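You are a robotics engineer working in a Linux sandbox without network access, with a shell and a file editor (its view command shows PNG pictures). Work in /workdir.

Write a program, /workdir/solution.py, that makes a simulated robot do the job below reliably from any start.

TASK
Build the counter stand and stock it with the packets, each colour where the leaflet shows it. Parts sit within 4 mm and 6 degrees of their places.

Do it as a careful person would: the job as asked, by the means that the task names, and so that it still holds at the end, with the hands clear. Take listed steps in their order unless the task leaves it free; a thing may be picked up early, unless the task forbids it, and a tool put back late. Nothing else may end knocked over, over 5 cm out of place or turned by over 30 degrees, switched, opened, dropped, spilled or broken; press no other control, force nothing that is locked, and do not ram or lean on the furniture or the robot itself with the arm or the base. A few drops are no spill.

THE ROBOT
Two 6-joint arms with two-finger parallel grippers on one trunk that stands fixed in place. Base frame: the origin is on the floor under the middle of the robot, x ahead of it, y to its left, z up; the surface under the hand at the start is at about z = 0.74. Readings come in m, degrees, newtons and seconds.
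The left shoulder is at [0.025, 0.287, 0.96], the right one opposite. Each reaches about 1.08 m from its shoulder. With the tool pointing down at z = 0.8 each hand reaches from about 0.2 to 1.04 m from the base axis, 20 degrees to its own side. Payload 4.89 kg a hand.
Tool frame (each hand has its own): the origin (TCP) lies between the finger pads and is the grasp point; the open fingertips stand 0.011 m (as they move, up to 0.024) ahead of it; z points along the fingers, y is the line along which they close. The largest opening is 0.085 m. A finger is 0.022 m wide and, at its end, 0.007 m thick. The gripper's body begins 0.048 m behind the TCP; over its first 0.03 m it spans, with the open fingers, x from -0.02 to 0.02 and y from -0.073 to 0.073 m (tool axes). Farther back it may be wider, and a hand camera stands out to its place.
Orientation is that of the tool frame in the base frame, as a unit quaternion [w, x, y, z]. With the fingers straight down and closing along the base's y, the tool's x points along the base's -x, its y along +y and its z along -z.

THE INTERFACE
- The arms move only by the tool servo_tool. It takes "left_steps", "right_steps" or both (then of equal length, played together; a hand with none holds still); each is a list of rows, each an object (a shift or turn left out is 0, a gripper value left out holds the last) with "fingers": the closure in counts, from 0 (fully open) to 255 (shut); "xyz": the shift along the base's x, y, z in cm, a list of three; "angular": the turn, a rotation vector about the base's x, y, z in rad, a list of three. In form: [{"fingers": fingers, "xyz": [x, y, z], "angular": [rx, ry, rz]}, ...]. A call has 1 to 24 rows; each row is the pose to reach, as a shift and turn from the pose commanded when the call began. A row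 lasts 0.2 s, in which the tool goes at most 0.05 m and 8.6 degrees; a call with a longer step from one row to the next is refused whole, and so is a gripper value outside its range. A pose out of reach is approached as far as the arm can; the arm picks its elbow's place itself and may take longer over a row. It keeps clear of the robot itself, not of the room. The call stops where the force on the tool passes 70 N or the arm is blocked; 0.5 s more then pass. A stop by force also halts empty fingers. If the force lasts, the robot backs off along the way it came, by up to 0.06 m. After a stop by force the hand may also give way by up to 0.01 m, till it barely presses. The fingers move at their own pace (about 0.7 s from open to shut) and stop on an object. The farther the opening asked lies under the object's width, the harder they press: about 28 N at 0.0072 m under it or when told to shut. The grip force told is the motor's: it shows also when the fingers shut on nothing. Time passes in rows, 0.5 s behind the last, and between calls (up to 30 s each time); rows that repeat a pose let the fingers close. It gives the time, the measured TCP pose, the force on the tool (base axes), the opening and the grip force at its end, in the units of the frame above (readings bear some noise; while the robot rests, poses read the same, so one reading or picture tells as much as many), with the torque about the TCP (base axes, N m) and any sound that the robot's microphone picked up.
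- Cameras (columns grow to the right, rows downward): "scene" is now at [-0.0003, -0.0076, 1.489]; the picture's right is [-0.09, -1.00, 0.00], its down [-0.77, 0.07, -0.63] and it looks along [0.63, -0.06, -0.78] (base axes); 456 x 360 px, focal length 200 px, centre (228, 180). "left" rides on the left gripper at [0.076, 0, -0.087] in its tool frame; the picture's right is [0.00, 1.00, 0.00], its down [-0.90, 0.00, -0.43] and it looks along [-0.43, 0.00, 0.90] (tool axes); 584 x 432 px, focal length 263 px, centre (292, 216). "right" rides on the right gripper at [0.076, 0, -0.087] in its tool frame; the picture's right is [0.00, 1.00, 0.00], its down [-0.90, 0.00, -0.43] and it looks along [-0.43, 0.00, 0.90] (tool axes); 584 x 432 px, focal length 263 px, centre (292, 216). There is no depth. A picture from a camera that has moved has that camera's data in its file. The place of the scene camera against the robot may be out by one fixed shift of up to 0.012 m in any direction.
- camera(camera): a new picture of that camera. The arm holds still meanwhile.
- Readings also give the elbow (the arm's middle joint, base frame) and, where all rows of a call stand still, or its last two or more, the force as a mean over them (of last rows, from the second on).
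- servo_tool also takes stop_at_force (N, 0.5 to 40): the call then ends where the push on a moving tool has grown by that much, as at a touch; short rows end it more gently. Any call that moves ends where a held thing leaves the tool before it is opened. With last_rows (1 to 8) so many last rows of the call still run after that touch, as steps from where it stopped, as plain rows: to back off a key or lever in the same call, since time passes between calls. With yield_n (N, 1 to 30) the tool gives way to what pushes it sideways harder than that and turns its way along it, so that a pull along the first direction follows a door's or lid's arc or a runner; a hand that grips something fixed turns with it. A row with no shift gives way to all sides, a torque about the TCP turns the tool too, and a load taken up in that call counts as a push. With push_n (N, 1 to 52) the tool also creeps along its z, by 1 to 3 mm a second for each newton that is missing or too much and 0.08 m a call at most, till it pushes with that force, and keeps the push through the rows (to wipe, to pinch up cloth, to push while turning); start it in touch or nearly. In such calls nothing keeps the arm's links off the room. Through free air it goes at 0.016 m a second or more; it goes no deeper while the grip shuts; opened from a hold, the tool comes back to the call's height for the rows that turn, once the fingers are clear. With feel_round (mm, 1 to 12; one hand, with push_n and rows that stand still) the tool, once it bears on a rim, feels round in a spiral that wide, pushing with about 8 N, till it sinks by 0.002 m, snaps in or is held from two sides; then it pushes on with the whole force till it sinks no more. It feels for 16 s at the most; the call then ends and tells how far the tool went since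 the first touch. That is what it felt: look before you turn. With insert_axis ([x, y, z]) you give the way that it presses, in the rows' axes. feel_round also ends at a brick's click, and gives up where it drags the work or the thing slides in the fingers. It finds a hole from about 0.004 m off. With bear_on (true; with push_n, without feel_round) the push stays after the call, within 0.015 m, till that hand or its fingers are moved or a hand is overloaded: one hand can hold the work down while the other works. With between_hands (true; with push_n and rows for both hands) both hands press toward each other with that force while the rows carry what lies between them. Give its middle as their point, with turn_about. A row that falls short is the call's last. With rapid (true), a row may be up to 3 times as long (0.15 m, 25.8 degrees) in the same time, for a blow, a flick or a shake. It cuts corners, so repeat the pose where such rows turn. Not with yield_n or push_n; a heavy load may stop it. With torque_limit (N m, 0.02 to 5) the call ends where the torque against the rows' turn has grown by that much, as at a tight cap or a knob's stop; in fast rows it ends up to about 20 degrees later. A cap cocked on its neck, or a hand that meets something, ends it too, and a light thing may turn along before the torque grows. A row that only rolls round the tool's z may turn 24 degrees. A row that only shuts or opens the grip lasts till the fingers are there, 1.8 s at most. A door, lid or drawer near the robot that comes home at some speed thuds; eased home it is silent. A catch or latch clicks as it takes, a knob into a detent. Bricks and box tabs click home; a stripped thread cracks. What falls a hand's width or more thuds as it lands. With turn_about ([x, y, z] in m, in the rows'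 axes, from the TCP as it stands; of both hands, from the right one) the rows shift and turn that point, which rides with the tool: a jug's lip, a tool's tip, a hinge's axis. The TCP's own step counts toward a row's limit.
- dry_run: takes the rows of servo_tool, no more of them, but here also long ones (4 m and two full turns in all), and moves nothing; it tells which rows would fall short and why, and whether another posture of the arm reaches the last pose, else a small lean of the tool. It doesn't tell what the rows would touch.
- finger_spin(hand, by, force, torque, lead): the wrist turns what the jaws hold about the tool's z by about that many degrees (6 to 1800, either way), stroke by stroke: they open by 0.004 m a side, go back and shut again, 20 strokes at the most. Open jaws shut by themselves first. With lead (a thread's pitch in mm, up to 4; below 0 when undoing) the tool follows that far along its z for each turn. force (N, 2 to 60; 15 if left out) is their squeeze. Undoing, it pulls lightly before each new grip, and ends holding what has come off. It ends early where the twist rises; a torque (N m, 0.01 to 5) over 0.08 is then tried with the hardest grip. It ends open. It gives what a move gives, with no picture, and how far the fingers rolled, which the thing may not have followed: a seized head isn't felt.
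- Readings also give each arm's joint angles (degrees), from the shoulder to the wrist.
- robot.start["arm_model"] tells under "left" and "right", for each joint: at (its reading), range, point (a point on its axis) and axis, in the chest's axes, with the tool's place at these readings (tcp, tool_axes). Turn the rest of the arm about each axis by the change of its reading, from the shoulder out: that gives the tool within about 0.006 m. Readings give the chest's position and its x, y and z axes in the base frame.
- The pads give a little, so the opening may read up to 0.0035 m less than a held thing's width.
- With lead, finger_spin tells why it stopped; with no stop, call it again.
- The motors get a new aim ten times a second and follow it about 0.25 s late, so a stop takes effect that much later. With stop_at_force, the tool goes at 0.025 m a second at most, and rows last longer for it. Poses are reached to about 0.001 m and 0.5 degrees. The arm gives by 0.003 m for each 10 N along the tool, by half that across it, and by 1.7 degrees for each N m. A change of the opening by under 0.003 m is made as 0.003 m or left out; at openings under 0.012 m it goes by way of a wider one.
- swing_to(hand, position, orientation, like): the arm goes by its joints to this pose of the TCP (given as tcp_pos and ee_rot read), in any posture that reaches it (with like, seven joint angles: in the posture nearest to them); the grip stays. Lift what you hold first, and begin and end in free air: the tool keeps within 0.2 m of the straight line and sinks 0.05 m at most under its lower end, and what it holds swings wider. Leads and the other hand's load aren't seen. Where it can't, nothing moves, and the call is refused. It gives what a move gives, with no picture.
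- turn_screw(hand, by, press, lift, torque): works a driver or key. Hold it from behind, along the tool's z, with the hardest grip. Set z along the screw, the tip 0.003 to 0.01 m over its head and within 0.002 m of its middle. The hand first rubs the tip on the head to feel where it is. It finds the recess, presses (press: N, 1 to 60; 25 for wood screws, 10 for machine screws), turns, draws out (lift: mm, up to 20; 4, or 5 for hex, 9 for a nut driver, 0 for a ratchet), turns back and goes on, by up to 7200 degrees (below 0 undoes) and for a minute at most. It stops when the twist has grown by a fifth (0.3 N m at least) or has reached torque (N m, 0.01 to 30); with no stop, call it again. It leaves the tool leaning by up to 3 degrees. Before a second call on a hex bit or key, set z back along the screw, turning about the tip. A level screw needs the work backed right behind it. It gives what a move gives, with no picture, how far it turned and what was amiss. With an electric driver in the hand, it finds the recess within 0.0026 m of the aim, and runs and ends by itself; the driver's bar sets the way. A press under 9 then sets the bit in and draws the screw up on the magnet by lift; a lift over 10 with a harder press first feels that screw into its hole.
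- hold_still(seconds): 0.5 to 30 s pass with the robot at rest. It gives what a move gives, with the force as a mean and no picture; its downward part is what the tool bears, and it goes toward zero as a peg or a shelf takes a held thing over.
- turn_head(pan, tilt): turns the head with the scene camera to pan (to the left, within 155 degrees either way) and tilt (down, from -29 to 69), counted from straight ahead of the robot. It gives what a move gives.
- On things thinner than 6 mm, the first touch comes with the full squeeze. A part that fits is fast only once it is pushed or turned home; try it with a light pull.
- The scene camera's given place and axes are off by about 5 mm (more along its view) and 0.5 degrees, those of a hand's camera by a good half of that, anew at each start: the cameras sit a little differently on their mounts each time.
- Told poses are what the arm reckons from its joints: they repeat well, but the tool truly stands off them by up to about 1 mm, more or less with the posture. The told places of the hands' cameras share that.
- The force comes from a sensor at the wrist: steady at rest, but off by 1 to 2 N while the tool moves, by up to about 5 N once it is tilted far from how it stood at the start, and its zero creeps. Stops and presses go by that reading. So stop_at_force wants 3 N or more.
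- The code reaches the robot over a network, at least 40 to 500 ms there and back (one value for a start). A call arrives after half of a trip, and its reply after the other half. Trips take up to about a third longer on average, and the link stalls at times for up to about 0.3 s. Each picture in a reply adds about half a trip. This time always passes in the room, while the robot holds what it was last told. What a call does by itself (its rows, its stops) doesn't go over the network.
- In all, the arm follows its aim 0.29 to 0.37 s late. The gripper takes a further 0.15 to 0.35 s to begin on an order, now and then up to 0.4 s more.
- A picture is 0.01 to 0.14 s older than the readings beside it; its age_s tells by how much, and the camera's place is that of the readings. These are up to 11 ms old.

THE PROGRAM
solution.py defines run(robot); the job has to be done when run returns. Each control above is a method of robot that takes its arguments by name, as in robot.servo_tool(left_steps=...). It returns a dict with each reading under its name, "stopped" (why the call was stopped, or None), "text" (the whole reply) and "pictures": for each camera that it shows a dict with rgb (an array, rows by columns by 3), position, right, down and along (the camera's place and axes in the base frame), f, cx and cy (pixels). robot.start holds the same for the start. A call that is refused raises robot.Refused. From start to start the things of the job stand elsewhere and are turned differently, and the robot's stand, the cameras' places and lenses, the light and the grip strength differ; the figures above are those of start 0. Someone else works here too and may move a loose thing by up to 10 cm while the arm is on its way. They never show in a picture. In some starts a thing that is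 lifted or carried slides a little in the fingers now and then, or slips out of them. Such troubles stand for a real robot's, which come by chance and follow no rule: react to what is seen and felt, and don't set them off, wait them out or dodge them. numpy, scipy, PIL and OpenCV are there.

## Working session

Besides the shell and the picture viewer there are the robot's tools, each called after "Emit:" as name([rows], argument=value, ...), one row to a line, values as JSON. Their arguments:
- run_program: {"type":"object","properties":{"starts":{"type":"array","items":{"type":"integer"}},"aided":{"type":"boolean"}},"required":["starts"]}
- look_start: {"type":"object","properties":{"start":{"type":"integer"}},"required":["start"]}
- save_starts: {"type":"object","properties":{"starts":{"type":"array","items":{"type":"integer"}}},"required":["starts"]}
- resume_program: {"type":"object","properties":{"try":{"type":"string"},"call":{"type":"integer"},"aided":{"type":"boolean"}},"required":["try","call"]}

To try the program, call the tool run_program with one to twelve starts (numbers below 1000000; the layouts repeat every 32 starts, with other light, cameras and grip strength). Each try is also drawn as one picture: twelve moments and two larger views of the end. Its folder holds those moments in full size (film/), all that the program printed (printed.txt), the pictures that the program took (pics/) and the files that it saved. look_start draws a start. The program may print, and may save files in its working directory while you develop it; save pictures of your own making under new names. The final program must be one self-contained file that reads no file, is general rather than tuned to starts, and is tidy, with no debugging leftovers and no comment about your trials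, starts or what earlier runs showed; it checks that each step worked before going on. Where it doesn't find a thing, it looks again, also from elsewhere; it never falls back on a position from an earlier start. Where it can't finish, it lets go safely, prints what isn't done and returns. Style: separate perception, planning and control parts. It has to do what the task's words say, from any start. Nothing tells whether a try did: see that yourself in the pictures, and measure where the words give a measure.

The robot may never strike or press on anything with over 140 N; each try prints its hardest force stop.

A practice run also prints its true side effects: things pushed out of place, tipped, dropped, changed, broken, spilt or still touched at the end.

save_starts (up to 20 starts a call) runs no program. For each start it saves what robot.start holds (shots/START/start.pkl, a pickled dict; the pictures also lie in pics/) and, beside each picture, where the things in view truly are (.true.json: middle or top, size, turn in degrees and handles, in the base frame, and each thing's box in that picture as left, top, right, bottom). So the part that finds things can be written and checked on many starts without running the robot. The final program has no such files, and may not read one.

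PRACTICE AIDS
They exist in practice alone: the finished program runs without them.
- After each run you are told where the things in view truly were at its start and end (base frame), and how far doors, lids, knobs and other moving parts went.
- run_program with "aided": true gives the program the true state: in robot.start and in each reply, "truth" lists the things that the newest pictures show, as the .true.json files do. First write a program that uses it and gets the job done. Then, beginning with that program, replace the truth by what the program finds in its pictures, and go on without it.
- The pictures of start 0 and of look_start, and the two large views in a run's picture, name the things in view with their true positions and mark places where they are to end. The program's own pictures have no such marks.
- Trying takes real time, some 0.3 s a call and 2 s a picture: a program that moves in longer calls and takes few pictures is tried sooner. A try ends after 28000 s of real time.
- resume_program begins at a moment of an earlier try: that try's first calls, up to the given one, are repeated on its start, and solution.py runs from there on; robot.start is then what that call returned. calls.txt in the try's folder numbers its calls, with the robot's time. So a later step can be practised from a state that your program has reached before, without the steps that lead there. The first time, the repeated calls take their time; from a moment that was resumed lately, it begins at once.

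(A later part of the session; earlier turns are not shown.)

```bash
cd /workdir && cut -c1-210 runs/013_start14/log.txt | grep -v "^ *[0-9.]* #[0-9]*   [LR] [0-9]* f [0-9None]*  (" | head -150
```

```text
   0.0 #0 CARRY_OUT
   0.0 #0 TABLE_CORNER
   0.0 #0 LOOK_OUT   
   1.9 #2    view 0 left
   1.9 #2 LOOK_OUT   
   4.7 #4    view 1 right
   4.7 #4 LOOK_OUT   
   7.8 #6    view 2 right
   7.8 #6 LOOK_OUT   
  10.8 #8    view 3 left
  10.8 #8 FIND base 
  10.8 #8    find base [0, 1, 2, 3] 1.3s [('(654.5 -114.1 740.1 yaw -0.1 lean 0.1)', np.float64(0.82), 1.56)]
  10.8 #8 CALIBRATE
  10.8 #8 PARK right
  17.7 #11    view 4 left
  22.1 #13    view 5 left
  26.4 #15    view 6 left
  26.4 #15 PARK left
  35.8 #18    view 7 right
  40.1 #20    view 8 right
  44.5 #22    view 9 right
  44.5 #22    fit [0, 1, 2, 3, 4, 5, 6, 7, 8, 9] 0.2s ('left', array([ 0.4 , -0.14, -2.27, -0.16, -0.2 , -0.02])) ('right', array([-1.61,  0.83,  3.74, -0.14, -0.2 , -0.26]))
  44.5 #22        base  (655.3 -114.7 740.3 yaw 0.0 lean 0.0) by [ 0.76 -0.64  0.25 -0.08 -0.03  0.13] seen 7569 m 0.93
  44.5 #22 FIND shelf 
  44.5 #22    find shelf [0, 1, 2, 3, 4, 5, 6, 7, 8, 9] 1.6s [('(669.9 214.1 743.0 yaw 90.0 lean 0.2)', np.float64(0.86), 1.73), ('(670.0 111.1 743.3 yaw 90.0 lean 0.1)', np.float64(0.85), 1.7)]
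  44.5 #22 FIND side 
  44.5 #22    find side [0, 1, 2, 3, 4, 5, 6, 7, 8, 9] 2.1s [('(610.6 337.1 742.9 yaw 0.3 lean 0.9)', np.float64(0.64), 1.47), ('(610.3 298.8 742.7 yaw -0.0 lean 0.2)', np.float64(0.55), 1.37)]
  44.5 #22 FIND header 
  44.5 #22    find header [0, 1, 2, 3, 4, 5, 6, 7, 8, 9] 1.4s [('(809.6 -417.9 744.2 yaw -0.5 lean 2.1)', np.float64(0.86), 1.42)]
  44.5 #22 FIND post 
  44.5 #22    find post [0, 1, 2, 3, 4, 5, 6, 7, 8, 9] 2.1s [('(760.6 335.5 742.5 yaw -0.0 lean 0.1)', np.float64(0.89), 1.78), ('(756.8 295.9 742.7 yaw -0.0 lean 0.3)', np.float64(0.86), 1.75)]
  44.5 #22    fit [0, 1, 2, 3, 4, 5, 6, 7, 8, 9] 0.5s
  44.5 #22        shelf  (670.2 110.6 743.2 yaw 90.0 lean 0.1) by [-0.49 -0.21 -0.19  0.    0.    0.03] seen 4110 m 0.85
  44.5 #22        shelf  (670.2 213.6 743.1 yaw 90.0 lean 0.1) by [-0.58 -0.27  0.17  0.11 -0.01  0.07] seen 2559 m 0.85
  44.5 #22        side  (610.0 297.9 742.8 yaw 0.1 lean 0.3) by [-0.32 -0.9   0.12  0.12  0.06  0.19] seen 591 m 0.55
  44.5 #22        side  (610.0 338.6 742.5 yaw 0.4 lean 1.0) by [-0.52  1.44 -0.45  0.1   0.07  0.11] seen 352 m 0.82
  44.5 #22        header  (809.0 -416.6 744.6 yaw -0.0 lean 2.6) by [-0.59  1.27  0.34  0.46 -0.54  0.42] seen 525 m 0.77
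  44.5 #22        post  (759.8 297.4 742.7 yaw -0.0 lean 0.4) by [ 2.97  1.51 -0.03 -0.02  0.11  0.  ] seen 169 m 0.89
  44.5 #22        post  (760.4 337.3 742.6 yaw -0.0 lean 0.0) by [-0.19  1.83  0.06 -0.09  0.06 -0.  ] seen 158 m 0.92
  44.5 #22 MOUNT right side
  44.5 #22 CHOOSE right side
  44.5 #22 TAKE left side 
  55.4 #24    view 10 left
  55.4 #24    fit [10] 0.0s
  55.4 #24        side  (610.5 297.2 742.9 yaw -0.0 lean 0.3) by [ 0.49 -0.73  0.15 -0.19 -0.35 -0.17] seen 156 m 0.85
  61.4 #26   L 16 f None {'stop_at_force': 6} (623.9 296.7 809.3 yaw -0.1 lean 12.5) d [-0.23 -0.34 -0.45] F [-0.7  0.   0.4] M [0.05, -0.08, 0.03] w 27.6 g 0.0
  65.4 #28 SEAT left right side 
  65.4 #28 PARK right
  80.7 #32 MEASURE left 
  80.7 #33    view 11 left
  80.7 #34    view 12 right
  80.7 #34    fit [11, 12] 0.1s
  80.7 #34        side left (27.9 0.3 61.6 yaw 0.2 lean 12.3) by [-0.5   0.32  0.65  0.47  0.33 -0.13] seen 248 m 0.92
  80.7 #34        base  (655.4 -114.7 740.3 yaw -0.1 lean 0.0) by [ 0.1   0.   -0.01 -0.03 -0.02 -0.08] seen 790 m 0.87
  83.2 #35 INSERT left right side  
  87.2 #36   L 14 f None {'stop_at_force': 4} (692.5 -231.4 808.4 yaw 0.1 lean 12.5) d [0.15 0.1  2.33] F [0.1 0.7 0.8] M [-0.07, 0.04, -0.01] w 6.0 g 21.8 stopped in row 14 (left hand): the force on the tool c
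  89.9 #37   L 9 f None {'stop_at_force': 22} (692.5 -231.8 808.0 yaw 0.1 lean 12.6) d [ 0.15 -0.3  11.6 ] F [-3.6  4.3 19.6] M [0.13, -0.01, 0.0] w 6.0 g 22.2
  89.9 #37 LEAVE left right side 
  94.3 #40    view 13 left
  94.3 #41    view 14 right
  94.3 #41    fit [13, 14] 0.1s
  94.3 #41        base  (655.5 -114.7 740.7 yaw -0.0 lean 0.1) by [ 0.14 -0.02  0.43  0.08  0.09  0.05] seen 1001 m 0.86
  94.3 #41        side  (23.0 -117.3 0.9 yaw 0.1 lean 0.3) by [-0.51 -0.04 -0.6   0.05  0.54  0.09] seen 313 m 0.82
  94.3 #41 MOUNT left side
  94.3 #41 CHOOSE left side
  94.3 #41 TAKE left side 
  99.8 #43    view 15 left
  99.8 #43    fit [15] 0.0s
  99.8 #43        side  (610.2 337.7 742.7 yaw 0.2 lean 0.5) by [ 0.2  -0.85  0.25 -0.59 -0.24 -0.24] seen 162 m 0.87
 105.8 #45   L 16 f None {'stop_at_force': 6} (624.1 336.9 809.5 yaw 0.3 lean 0.7) d [-0.71 -0.42 -0.19] F [0.1 0.6 0.7] M [-0.09, 0.03, -0.02] w 28.0 g 0.0
 109.6 #47 SEAT left left side 
 117.3 #50 MEASURE left 
 117.3 #51    view 16 left
 117.3 #52    view 17 right
 117.3 #52    fit [16, 17] 0.1s
 117.3 #52        side left (14.6 0.4 66.5 yaw -0.2 lean 0.4) by [0.38 0.37 0.36 0.24 0.35 0.19] seen 232 m 0.90
 117.3 #52        base  (655.3 -114.6 740.3 yaw 0.1 lean 0.1) by [-0.2   0.09 -0.44 -0.03 -0.02  0.08] seen 657 m 0.91
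 117.3 #52        side  (23.0 -117.3 0.9 yaw 0.1 lean 0.3) by [0. 0. 0. 0. 0. 0.] seen 0 m 0.00
 119.8 #53 INSERT left left side  
 123.7 #54   L 14 f None {'stop_at_force': 4} (692.5 1.7 808.8 yaw -0.1 lean 0.4) d [ 0.01 -0.49  2.26] F [0.3 0.4 1. ] M [-0.06, 0.05, 0.0] w 6.0 g 22.1 stopped in row 14 (left hand): the force on the tool cha
 126.5 #55   L 9 f None {'stop_at_force': 22} (693.2 2.0 806.4 yaw -0.1 lean 0.6) d [ 0.71 -0.19  9.6 ] F [-1.3  2.3 19.5] M [0.12, 0.15, 0.01] w 6.0 g 21.5
 126.5 #55 LEAVE left left side 
 131.1 #58    view 18 left
 131.1 #59    view 19 right
 131.1 #59    fit [18, 19] 0.1s
 131.1 #59        base  (655.3 -114.6 740.5 yaw 0.0 lean 0.1) by [-0.07  0.01  0.18 -0.08  0.04 -0.04] seen 767 m 0.88
 131.1 #59        side  (22.9 -117.4 0.9 yaw 0.1 lean 0.3) by [-0.09 -0.06  0.    0.17 -0.01 -0.03] seen 16 m 1.00
 131.1 #59        side  (23.6 116.5 2.1 yaw -0.1 lean 0.5) by [-0.41 -0.25  2.71  0.1  -0.28 -0.07] seen 323 m 0.89
 131.1 #59 MOUNT lower shelf
 131.1 #59 CHOOSE lower shelf
 131.1 #59 TAKE left shelf 
 137.1 #61    view 20 left
 137.1 #61    fit [20] 0.0s
 137.1 #61        shelf  (670.0 110.1 743.4 yaw 90.0 lean 0.1) by [-0.44  0.24  0.2  -0.06  0.17 -0.07] seen 552 m 0.88
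 141.3 #63   L 7 f None {'stop_at_force': 6} (704.8 110.7 772.2 yaw -90.0 lean 0.2) d [-0.12  0.53 -0.1 ] F [-0.2  0.4  0.2] M [-0.05, -0.02, 0.01] w 24.8 g 0.1
 145.3 #65 SEAT left lower shelf 
 145.3 #65 PARK right
 161.1 #69 MEASURE left 
 161.1 #70    view 21 left
 161.1 #71    view 22 right
 161.1 #71    fit [21, 22] 0.2s
 161.1 #71        shelf left (-0.6 -34.9 29.3 yaw -179.9 lean 0.5) by [-0.55 -0.09 -0.41 -0.41  0.29 -0.09] seen 806 m 0.92
 161.1 #71        base  (655.4 -114.7 740.5 yaw -0.0 lean 0.0) by [ 0.17 -0.05  0.06  0.02 -0.11 -0.04] seen 857 m 0.95
 161.1 #71        side  (23.0 -117.2 1.1 yaw 0.0 lean 0.3) by [ 0.13  0.2   0.26 -0.08 -0.02 -0.05] seen 159 m 0.60
 161.1 #71        side  (23.7 116.5 2.1 yaw -0.1 lean 0.5) by [ 0.06  0.04 -0.04 -0.03  0.04 -0.03] seen 115 m 0.81
 163.6 #72 INSERT left lower shelf  
 167.7 #73   L 16 f None {'stop_at_force': 4} (639.1 -79.6 817.5 yaw 0.0 lean 0.4) d [-0.02  0.34  3.34] F [-0.6  0.5  0.4] M [-0.03, -0.1, -0.01] w 4.0 g 20.1 stopped in row 16 (left hand): the force on the to
 170.7 #74   L 9 f None {'stop_at_force': 22} (639.4 -80.3 817.1 yaw 0.0 lean 0.5) d [ 0.28 -0.36 11.6 ] F [-0.1  0.1  1.4] M [0.12, 0.0, 0.01] w 4.0 g 19.4 stopped in row 9 (left hand): the force on the tool c
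 170.7 #74 LEAVE left lower shelf 
 174.1 #77    view 23 left
 174.1 #78    view 24 right
 174.1 #78    fit [23, 24] 0.2s
 174.1 #78        base  (655.3 -114.8 740.4 yaw -0.0 lean 0.0) by [-0.19 -0.14 -0.11 -0.01 -0.01  0.02] seen 880 m 0.92
 174.1 #78        side  (23.2 -116.7 1.2 yaw -0.2 lean 0.3) by [ 0.16  0.46  0.05 -0.34 -0.07 -0.21] seen 187 m 0.68
 174.1 #78        side  (23.9 116.7 2.1 yaw -0.1 lean 0.9) by [ 0.21  0.18  0.02 -0.76  0.05 -0.04] seen 137 m 0.87
 174.1 #78        shelf  (-15.7 0.9 48.0 yaw 179.9 lean 0.0) by [ 0.09 -1.64  0.4  -0.08 -0.02  0.  ] seen 945 m 0.95
 174.1 #78 MOUNT upper shelf
 174.1 #78 CHOOSE upper shelf
 174.1 #78 TAKE left shelf 
 178.6 #80    view 25 left
 178.6 #80    fit [25] 0.0s
 178.6 #80        shelf  (670.0 213.1 743.3 yaw 90.0 lean 0.0) by [-0.47  0.17  0.2   0.04 -0.15 -0.  ] seen 282 m 0.94
 182.9 #82   L 7 f None {'stop_at_force': 6} (669.6 213.4 759.8 yaw 0.2 lean 0.6) d [-0.42  0.32 -0.12] F [0.5 0.4 0.2] M [-0.05, 0.07, -0.02] w 85.2 g 0.0
 187.3 #84 SEAT left upper shelf 
 198.3 #87 MEASURE left 
 198.3 #88    view 26 left
 198.3 #89    view 27 right
 198.3 #89    fit [26, 27] 0.2s
 198.3 #89        shelf left (-0.5 -0.1 16.4 yaw -89.7 lean 0.4) by [-0.11 -0.51  0.23 -0.2  -0.3  -0.28] seen 726 m 0.89
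 198.3 #89        base  (655.1 -114.7 740.3 yaw 0.0 lean 0.1) by [-0.21  0.09 -0.09  0.11 -0.05  0.04] seen 384 m 0.95
 198.3 #89        side  (23.2 -116.8 1.1 yaw -0.2 lean 0.2) by [ 0.08 -0.03 -0.03  0.27 -0.01 -0.02] seen 102 m 0.94
 198.3 #89        side  (23.9 116.8 2.1 yaw -0.1 lean 0.8) by [0.05 0.07 0.03 0.04 0.01 0.06] seen 94 m 0.89
 198.3 #89        shelf  (-15.7 0.9 48.0 yaw 179.9 lean 0.1) by [ 0.03 -0.07  0.05  0.04 -0.08  0.  ] seen 765 m 0.96
 200.8 #90 INSERT left upper shelf  
 205.0 #91   L 16 f None {'stop_at_force': 4} (717.4 -113.8 840.0 yaw -89.5 lean 0.5) d [-0.04  0.2   3.63] F [0.5 0.4 1.4] M [-0.03, 0.1, -0.02] w 74.0 g 22.8 stopped in row 16 (left hand): the force on the to
 207.8 #92   L 9 f None {'stop_at_force': 22} (717.5 -114.2 837.0 yaw -89.6 lean 0.2) d [ 0.06 -0.2   9.  ] F [-0.1  0.8 16.4] M [-0.05, 0.11, -0.07] w 74.0 g 22.5
 207.8 #92 LEAVE left upper shelf 
 212.0 #95    view 28 left
 212.0 #96    view 29 right
 212.0 #96    fit [28, 29] 0.2s
 212.0 #96        base  (655.0 -114.5 740.0 yaw 0.0 lean 0.2) by [-0.07  0.21 -0.29  0.01 -0.03  0.01] seen 472 m 0.94
 212.0 #96        side  (23.2 -116.7 1.2 yaw -0.3 lean 0.3) by [-0.02  0.02  0.04  0.19 -0.01 -0.05] seen 107 m 0.93
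 212.0 #96        side  (23.8 116.8 2.1 yaw -0.1 lean 0.6) by [-0.16  0.06  0.02  0.22  0.01 -0.03] seen 108 m 0.87
 212.0 #96        shelf  (-15.8 0.8 48.0 yaw 180.0 lean 0.1) by [0.09 0.13 0.03 0.03 0.01 0.06] seen 856 m 0.96
 212.0 #96        shelf  (62.2 0.3 82.9 yaw 0.3 lean 0.1) by [-0.27  0.14  2.72  0.09  0.31  0.19] seen 797 m 0.91
 212.0 #96 MOUNT right post
 212.0 #96 CHOOSE right post
 212.0 #96 TAKE left post 
 218.7 #98    view 30 left
 218.7 #98    fit [30] 0.0s
```

View /workdir/runs/013_start14/film.png

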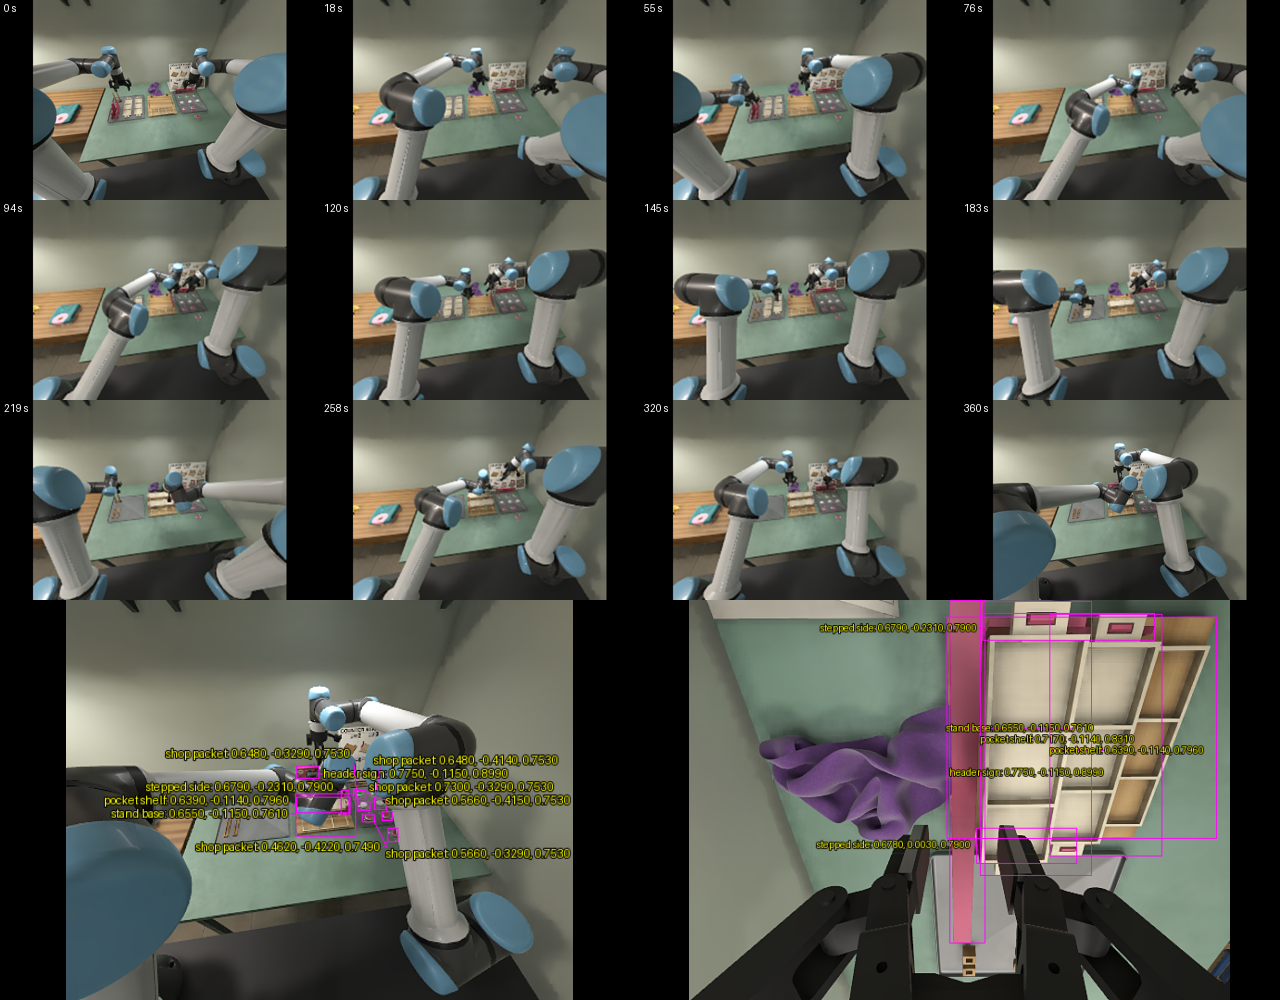

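```bash
cd /workdir; ls; ls dev; wc -l dev/p[0-9]_*.py; cat dev/mk.sh; cat dev/p1_geometry.py dev/p2_shapes.py
```

```text
dev
pics
runs
shots
solution.py
start0
a.png
am.txt
b.png
cal0.pkl
dbg.py
devlib.py
e1.py
e2.py
e3.py
e4.py
e5.py
e6.py
explib.py
kin0.py
m0.png
m1.png
mk.sh
p1_geometry.py
p2_shapes.py
p3_fit.py
p4_find.py
p5_kin.py
p6_plan.py
p7_hand.py
p8_crew.py
p9_job.py
t1.py
t2.py
t3.py
t4.py
tab.py
up.py
   85 dev/p1_geometry.py
  200 dev/p2_shapes.py
  280 dev/p3_fit.py
   99 dev/p4_find.py
   74 dev/p5_kin.py
  180 dev/p6_plan.py
   89 dev/p7_hand.py
  103 dev/p8_crew.py
  196 dev/p9_job.py
 1306 total
#!/bin/bash
# mk.sh [experiment]: builds solution.py, with the hooks and an experiment if given
cd /workdir/dev
if [ -n "$1" ]; then cat p[0-9]_*.py dbg.py "$@" > ../solution.py; else cat p[0-9]_*.py > ../solution.py; fi
python3 -c "import ast;ast.parse(open('/workdir/solution.py').read())"
"""Builds the counter stand and stocks it with the packets as the leaflet shows."""
from dataclasses import dataclass, field
from itertools import islice, permutations, product

import cv2
import numpy as np
from scipy.ndimage import maximum_filter
from scipy.spatial.distance import cdist
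from scipy.spatial.transform import Rotation

# =====================================================================================
# Geometry. Poses are 4 x 4 matrices, lengths are in m and angles in degrees.
# =====================================================================================

MM = 0.001
UP = np.array([0.0, 0.0, 1.0])
TABLE = 0.74


def shift(x=0.0, y=0.0, z=0.0):
    pose = np.eye(4)
    pose[:3, 3] = x, y, z
    return pose


def turn(axis, degrees):
    pose = np.eye(4)
    pose[:3, :3] = Rotation.from_euler(axis, degrees, degrees=True).as_matrix()
    return pose


def twist(vector):
    """The pose of a shift and a rotation vector, six numbers in all."""
    pose = shift(*vector[:3])
    pose[:3, :3] = Rotation.from_rotvec(vector[3:]).as_matrix()
    return pose


def untwist(pose):
    return np.r_[pose[:3, 3], Rotation.from_matrix(pose[:3, :3]).as_rotvec()]


def inverse(pose):
    result = np.eye(4)
    result[:3, :3] = pose[:3, :3].T
    result[:3, 3] = -pose[:3, :3].T @ pose[:3, 3]
    return result


def apply(pose, points):
    return np.asarray(points) @ pose[:3, :3].T + pose[:3, 3]


def upright(x, y, z, yaw=0.0):
    return shift(x, y, z) @ turn("z", yaw)


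def moved(pose, x=0.0, y=0.0, z=0.0):
    """The pose shifted along the base's axes."""
    return shift(x, y, z) @ pose


def yaw_of(pose):
    return float(np.degrees(np.arctan2(pose[1, 0] - pose[0, 1], pose[0, 0] + pose[1, 1])))


def lean_of(pose):
    return float(np.degrees(np.arccos(np.clip(pose[2, 2], -1, 1))))


def wrap(degrees, period=360.0):
    return (degrees + period / 2) % period - period / 2


def gap(a, b):
    """How far two poses are apart: (distance, angle)."""
    between = untwist(inverse(a) @ b)
    return float(np.linalg.norm(between[:3])), float(np.degrees(np.linalg.norm(between[3:])))


def unit(vectors):
    return vectors / np.maximum(np.linalg.norm(vectors, axis=-1, keepdims=True), 1e-12)


DOWN = turn("y", 180)


# =====================================================================================
# The parts. Each frame has z up and, in the finished stand, x pointing to the back.
# =====================================================================================

@dataclass(frozen=True)
class Tint:
    """A kind of colour: ranges of ln(red / green), of ln(green / blue) and of ln(red / blue)."""
    red: tuple
    yellow: tuple
    warm: tuple = (-9, 9)
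    darkest: float = 30

    def __call__(self, colours):
        """How well each colour fits, from 0 to 1."""
        r, g, b = np.moveaxis(np.log(np.maximum(colours, 0) + 6), -1, 0)
        share = np.clip((colours.max(-1) - self.darkest) / 15, 0, 1)
        for value, (low, high) in ((r - g, self.red), (g - b, self.yellow), (r - b, self.warm)):
            share = share * np.clip(0.5 + np.minimum(value - low, high - value) / 0.05, 0, 1)
        return share


WOOD = Tint((-0.04, 0.45), (0.25, 0.9))
CREAM = Tint((-0.04, 0.18), (0.05, 0.3), (0.1, 0.42), darkest=90)
CRIMSON = Tint((0.36, 1.3), (-0.36, 0.1))
PINK = Tint((0.42, 1.4), (-0.65, -0.2))
GREEN = Tint((-1.3, -0.32), (0.22, 0.9))
WHITE = Tint((-0.07, 0.09), (-0.08, 0.13), darkest=100)
TABLE_GREEN = Tint((-0.35, -0.1), (0.05, 0.3))

WOOD_LIGHT = np.array([1.0, 0.0, -0.5])
CREAM_LIGHT = np.array([0.15, 0.3, 0.55])


def block(x0, x1, y0, y1, z0, z1):
    """A box given in mm, as its lowest and highest corner in m."""
    return np.sort(np.array([[x0, y0, z0], [x1, y1, z1]], float), axis=0) * MM


def within(points, boxes, margin=0.0):
    if not len(boxes):
        return np.zeros(len(points), bool)
    spots = points[:, None, :]
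    return ((spots > boxes[:, 0] - margin) & (spots < boxes[:, 1] + margin)).all(2).any(1)


def lattice(low, high, step):
    """Points that fill a box, corners included, at most a step apart."""
    counts = np.ceil((high - low) / step).astype(int) + 1
    return np.array(list(product(*(np.linspace(a, b, n) for a, b, n in zip(low, high, counts)))))


class Shape:
    """Boxes, holes and upright cylinders of one tint, with sample points along their edges.

    With light, the upper face at each edge is brighter, in that mix of the colour channels,
    than what lies beside it. Without, only the outline counts. The shape looks the same
    after a turn of period degrees about z.
    """

    def __init__(self, name, tint=None, solids=(), holes=(), rods=(), rings=(), light=None, period=360):
        self.name, self.tint, self.light, self.period = name, tint, light, period
        self.solids = np.array(solids).reshape(-1, 2, 3)
        self.holes = np.array(holes).reshape(-1, 2, 3)
        self.rods = np.array(rods, float).reshape(-1, 5) * MM
        cores = [[[x - 0.85 * r, y - 0.85 * r, z0], [x + 0.85 * r, y + 0.85 * r, z1]]
                 for x, y, r, z0, z1 in self.rods]
        self.blocks = np.concatenate([self.solids, np.array(cores).reshape(-1, 2, 3)])
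        self.bounds = np.array([self.blocks[:, 0].min(0), self.blocks[:, 1].max(0)])
        self.middle = self.bounds.mean(0)
        if tint is not None:
            samples = self._creases() + [sample for ring in rings for sample in self._ring(*ring)]
            self.creases = np.array(samples).reshape(-1, 4, 3)
            self.skin = np.concatenate([lattice(*corners, 0.012) for corners in self.blocks])

    def _filled(self, points):
        return within(points, self.solids) & ~within(points, self.holes)

    def _creases(self):
        """(point, tangent, face normal, face normal) along every outer edge of the boxes."""
        axes, samples = np.eye(3), {}
        signs = list(product((-1, 1), repeat=2))
        for corners, along in product(np.concatenate([self.solids, self.holes]), range(3)):
            a, b = [k for k in (2, 1, 0) if k != along]
            low, high = corners[:, along]
            count = round(2.5 * np.sqrt((high - low) / MM))
            for i, j in product((0, 1), repeat=2):
                points = np.zeros((count, 3))
                points[:, along] = low + (high - low) * (np.arange(count) + 2) / (count + 3)
                points[:, a], points[:, b] = corners[i, a], corners[j, b]
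                filled = np.array([self._filled(points + 1e-4 * (s * axes[a] + t * axes[b]))
                                   for s, t in signs]).T
                for point, quadrants in zip(points, filled):
                    if quadrants.sum() == 1:
                        s, t = signs[quadrants.argmax()]
                        key = (along, *np.round(point / 2e-4))
                        samples[key] = point, axes[along], -s * axes[a], -t * axes[b]
        return list(samples.values())

    @staticmethod
    def _ring(x, y, z, radius, outward):
        angles = np.linspace(0, 2 * np.pi, max(12, round(4 * radius)), endpoint=False)
        rays = np.c_[np.cos(angles), np.sin(angles), np.zeros(len(angles))]
        return [((np.array([x, y, z]) + radius * ray) * MM, np.cross(UP, ray), UP, outward * ray)
                for ray in rays]

    def edges(self, eye, up):
        """Points, tangents and outward directions of the edges that face the eye."""
        points, tangents, first, second = self.creases.transpose(1, 0, 2)
        sight = unit(eye - points)
        facing = (sight * first).sum(1), (sight * second).sum(1)
        both = (facing[0] > 0.03) & (facing[1] > 0.03)
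        leads = np.where(both, first @ up > second @ up, facing[0] > facing[1])
        lit = (np.maximum(first @ up, second @ up) > 0.7) & (np.where(leads, *facing) > 0.2)
        keep = np.where(both, lit & (self.light is not None), np.maximum(*facing) > 0.12)
        groups = [(points[keep], tangents[keep], np.where(leads[:, None], second, first)[keep])]
        for x, y, radius, z0, z1 in self.rods:
            heights = np.arange(z0 + 0.002, z1 - 0.001, 0.003)
            to_eye = np.array([eye[0] - x, eye[1] - y, 0.0])
            distance = np.linalg.norm(to_eye)
            near = radius / max(distance, radius)
            for side in (-1, 1) if near < 0.35 else ():
                ray = (near * to_eye + side * np.sqrt(1 - near ** 2) * np.cross(UP, to_eye)) / distance
                line = np.array([x, y, 0.0]) + radius * ray + heights[:, None] * UP
                groups.append((line, np.tile(UP, (len(line), 1)), np.tile(ray, (len(line), 1))))
        return [np.concatenate(column) for column in zip(*groups)]


def pocket_row(x, z0, z1):
    walls = block(x - 37, x + 37, -107, 107, z0, z1)
    return walls, [block(x - 33, x + 33, y - 33, y + 33, z0 + 1, z1) for y in (-70, 0, 70)]


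def base_shape():
    walls, pockets = pocket_row(-94, 12, 24)
    slots = [block(-27.55, 73.55, y - 3.55, y + 3.55, 0, 12.6) for y in (-117, 117)]
    return Shape("base", WOOD, [block(-135, 135, -133, 133, 0, 12.6), walls], pockets + slots,
                 rods=[(119.6, y, 12, 13, 41.5) for y in (-85, 85)],
                 rings=[(119.6, y, 41.5, r, s) for y in (-85, 85) for r, s in ((12, 1), (6.6, -1))],
                 light=lambda p: np.where((p[:, 2:] > 0.014) & (p[:, :1] < 0), CREAM_LIGHT, WOOD_LIGHT))


def shelf_shape():
    walls, pockets = pocket_row(0, 0, 15)
    ears = [block(-20, 20, 107 * s, 127 * s, 0, 12) for s in (-1, 1)]
    slots = [block(-10.8, 10.8, 113.2 * s, 120.8 * s, 0, 12) for s in (-1, 1)]
    return Shape("shelf", CREAM, [walls] + ears, pockets + slots,
                 light=lambda p: np.tile(CREAM_LIGHT, (len(p), 1)), period=180)


BASE, SHELF = base_shape(), shelf_shape()
SIDE = Shape("side", CRIMSON, [block(-50, 50, -3, 3, 0, 11), block(-76, 2, -3, 3, 11, 46),
                               block(2, 76, -3, 3, 11, 81), block(-49, -29, -3, 3, 46, 60),
                               block(29, 49, -3, 3, 81, 95)])
POST = Shape("post", WOOD, rods=[(0, 0, 6, 1, 115), (0, 0, 4, 115, 132)], rings=[(0, 0, 132, 3, 1)], period=0)
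HEADER = Shape("header", CRIMSON, [block(-7, 7, -110, 110, 0, 60)], period=180)


def tray_shape(x, y):
    rims = [block(s * x, s * (x - 6), -y, y, 0, 14) for s in (-1, 1)]
    rims += [block(-x, x, s * y, s * (y - 6), 0, 14) for s in (-1, 1)]
    return Shape("tray", solids=[block(-x, x, -y, y, 0, 3.5)] + rims)


TRAY_FLOOR = TABLE + 0.0037
PARTS_TRAY, PACKET_TRAY = tray_shape(154, 162), tray_shape(158, 134)
HOLDERS = {SIDE: Shape("rack", solids=[block(-57, 57, 4 * s, 10 * s, 0, 11) for s in (-1, 1)]),
           POST: Shape("holder", solids=[block(-13, 13, -13, 13, 0, 22)]),
           HEADER: Shape("holder", solids=[block(8 * s, 17 * s, -118, 118, 0, 10) for s in (-1, 1)])}
LEAFLET = Shape("leaflet", solids=[block(0, 120, -220, 220, 0, 305)])
CLOTH = Shape("cloth", solids=[block(140, 400, -120, 120, 0, 48)])
UNKNOWN = Shape("things not yet seen", solids=[block(0, 800, 0, 1200, 0, 145), block(640, 800, 0, 600, 0, 280)])
ROOM = Shape("room", solids=[block(-30, 830, -30, 2200, -200, 0), block(790, 1000, -200, 2200, 0, 1200),
                             block(-400, 1000, -200, 10, 0, 1200)])


@dataclass(frozen=True, eq=False)
class Place:
    """Where a part belongs on the base, how far it is slid down into its seat, and onto which parts."""
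    name: str
    shape: Shape
    pose: np.ndarray
    depth: float
    supports: tuple = ()

    def seats(self):
        """The part's poses on the base that all come to the same."""
        turns = {SHELF: (0, 180), POST: range(0, 360, 30)}.get(self.shape, (0,))
        return [self.pose @ turn("z", angle) for angle in turns]


SIDES = tuple(Place(f"{name} side", SIDE, shift(0.023, y, 0.0016), 0.011)
              for name, y in (("right", -0.117), ("left", 0.117)))
SHELVES = tuple(Place(f"{name} shelf", SHELF, shift(x, 0, z), 0.014, SIDES)
                for name, x, z in (("lower", -0.016, 0.0476), ("upper", 0.062, 0.0826)))
POSTS = tuple(Place(f"{name} post", POST, shift(0.1196, y, 0.0126), 0.029)
              for name, y in (("right", -0.085), ("left", 0.085)))
SIGN = Place("header", HEADER, shift(0.1196, 0, 0.1276), 0.018, POSTS)
ASSEMBLY = (*SIDES, *SHELVES, *POSTS, SIGN)
```

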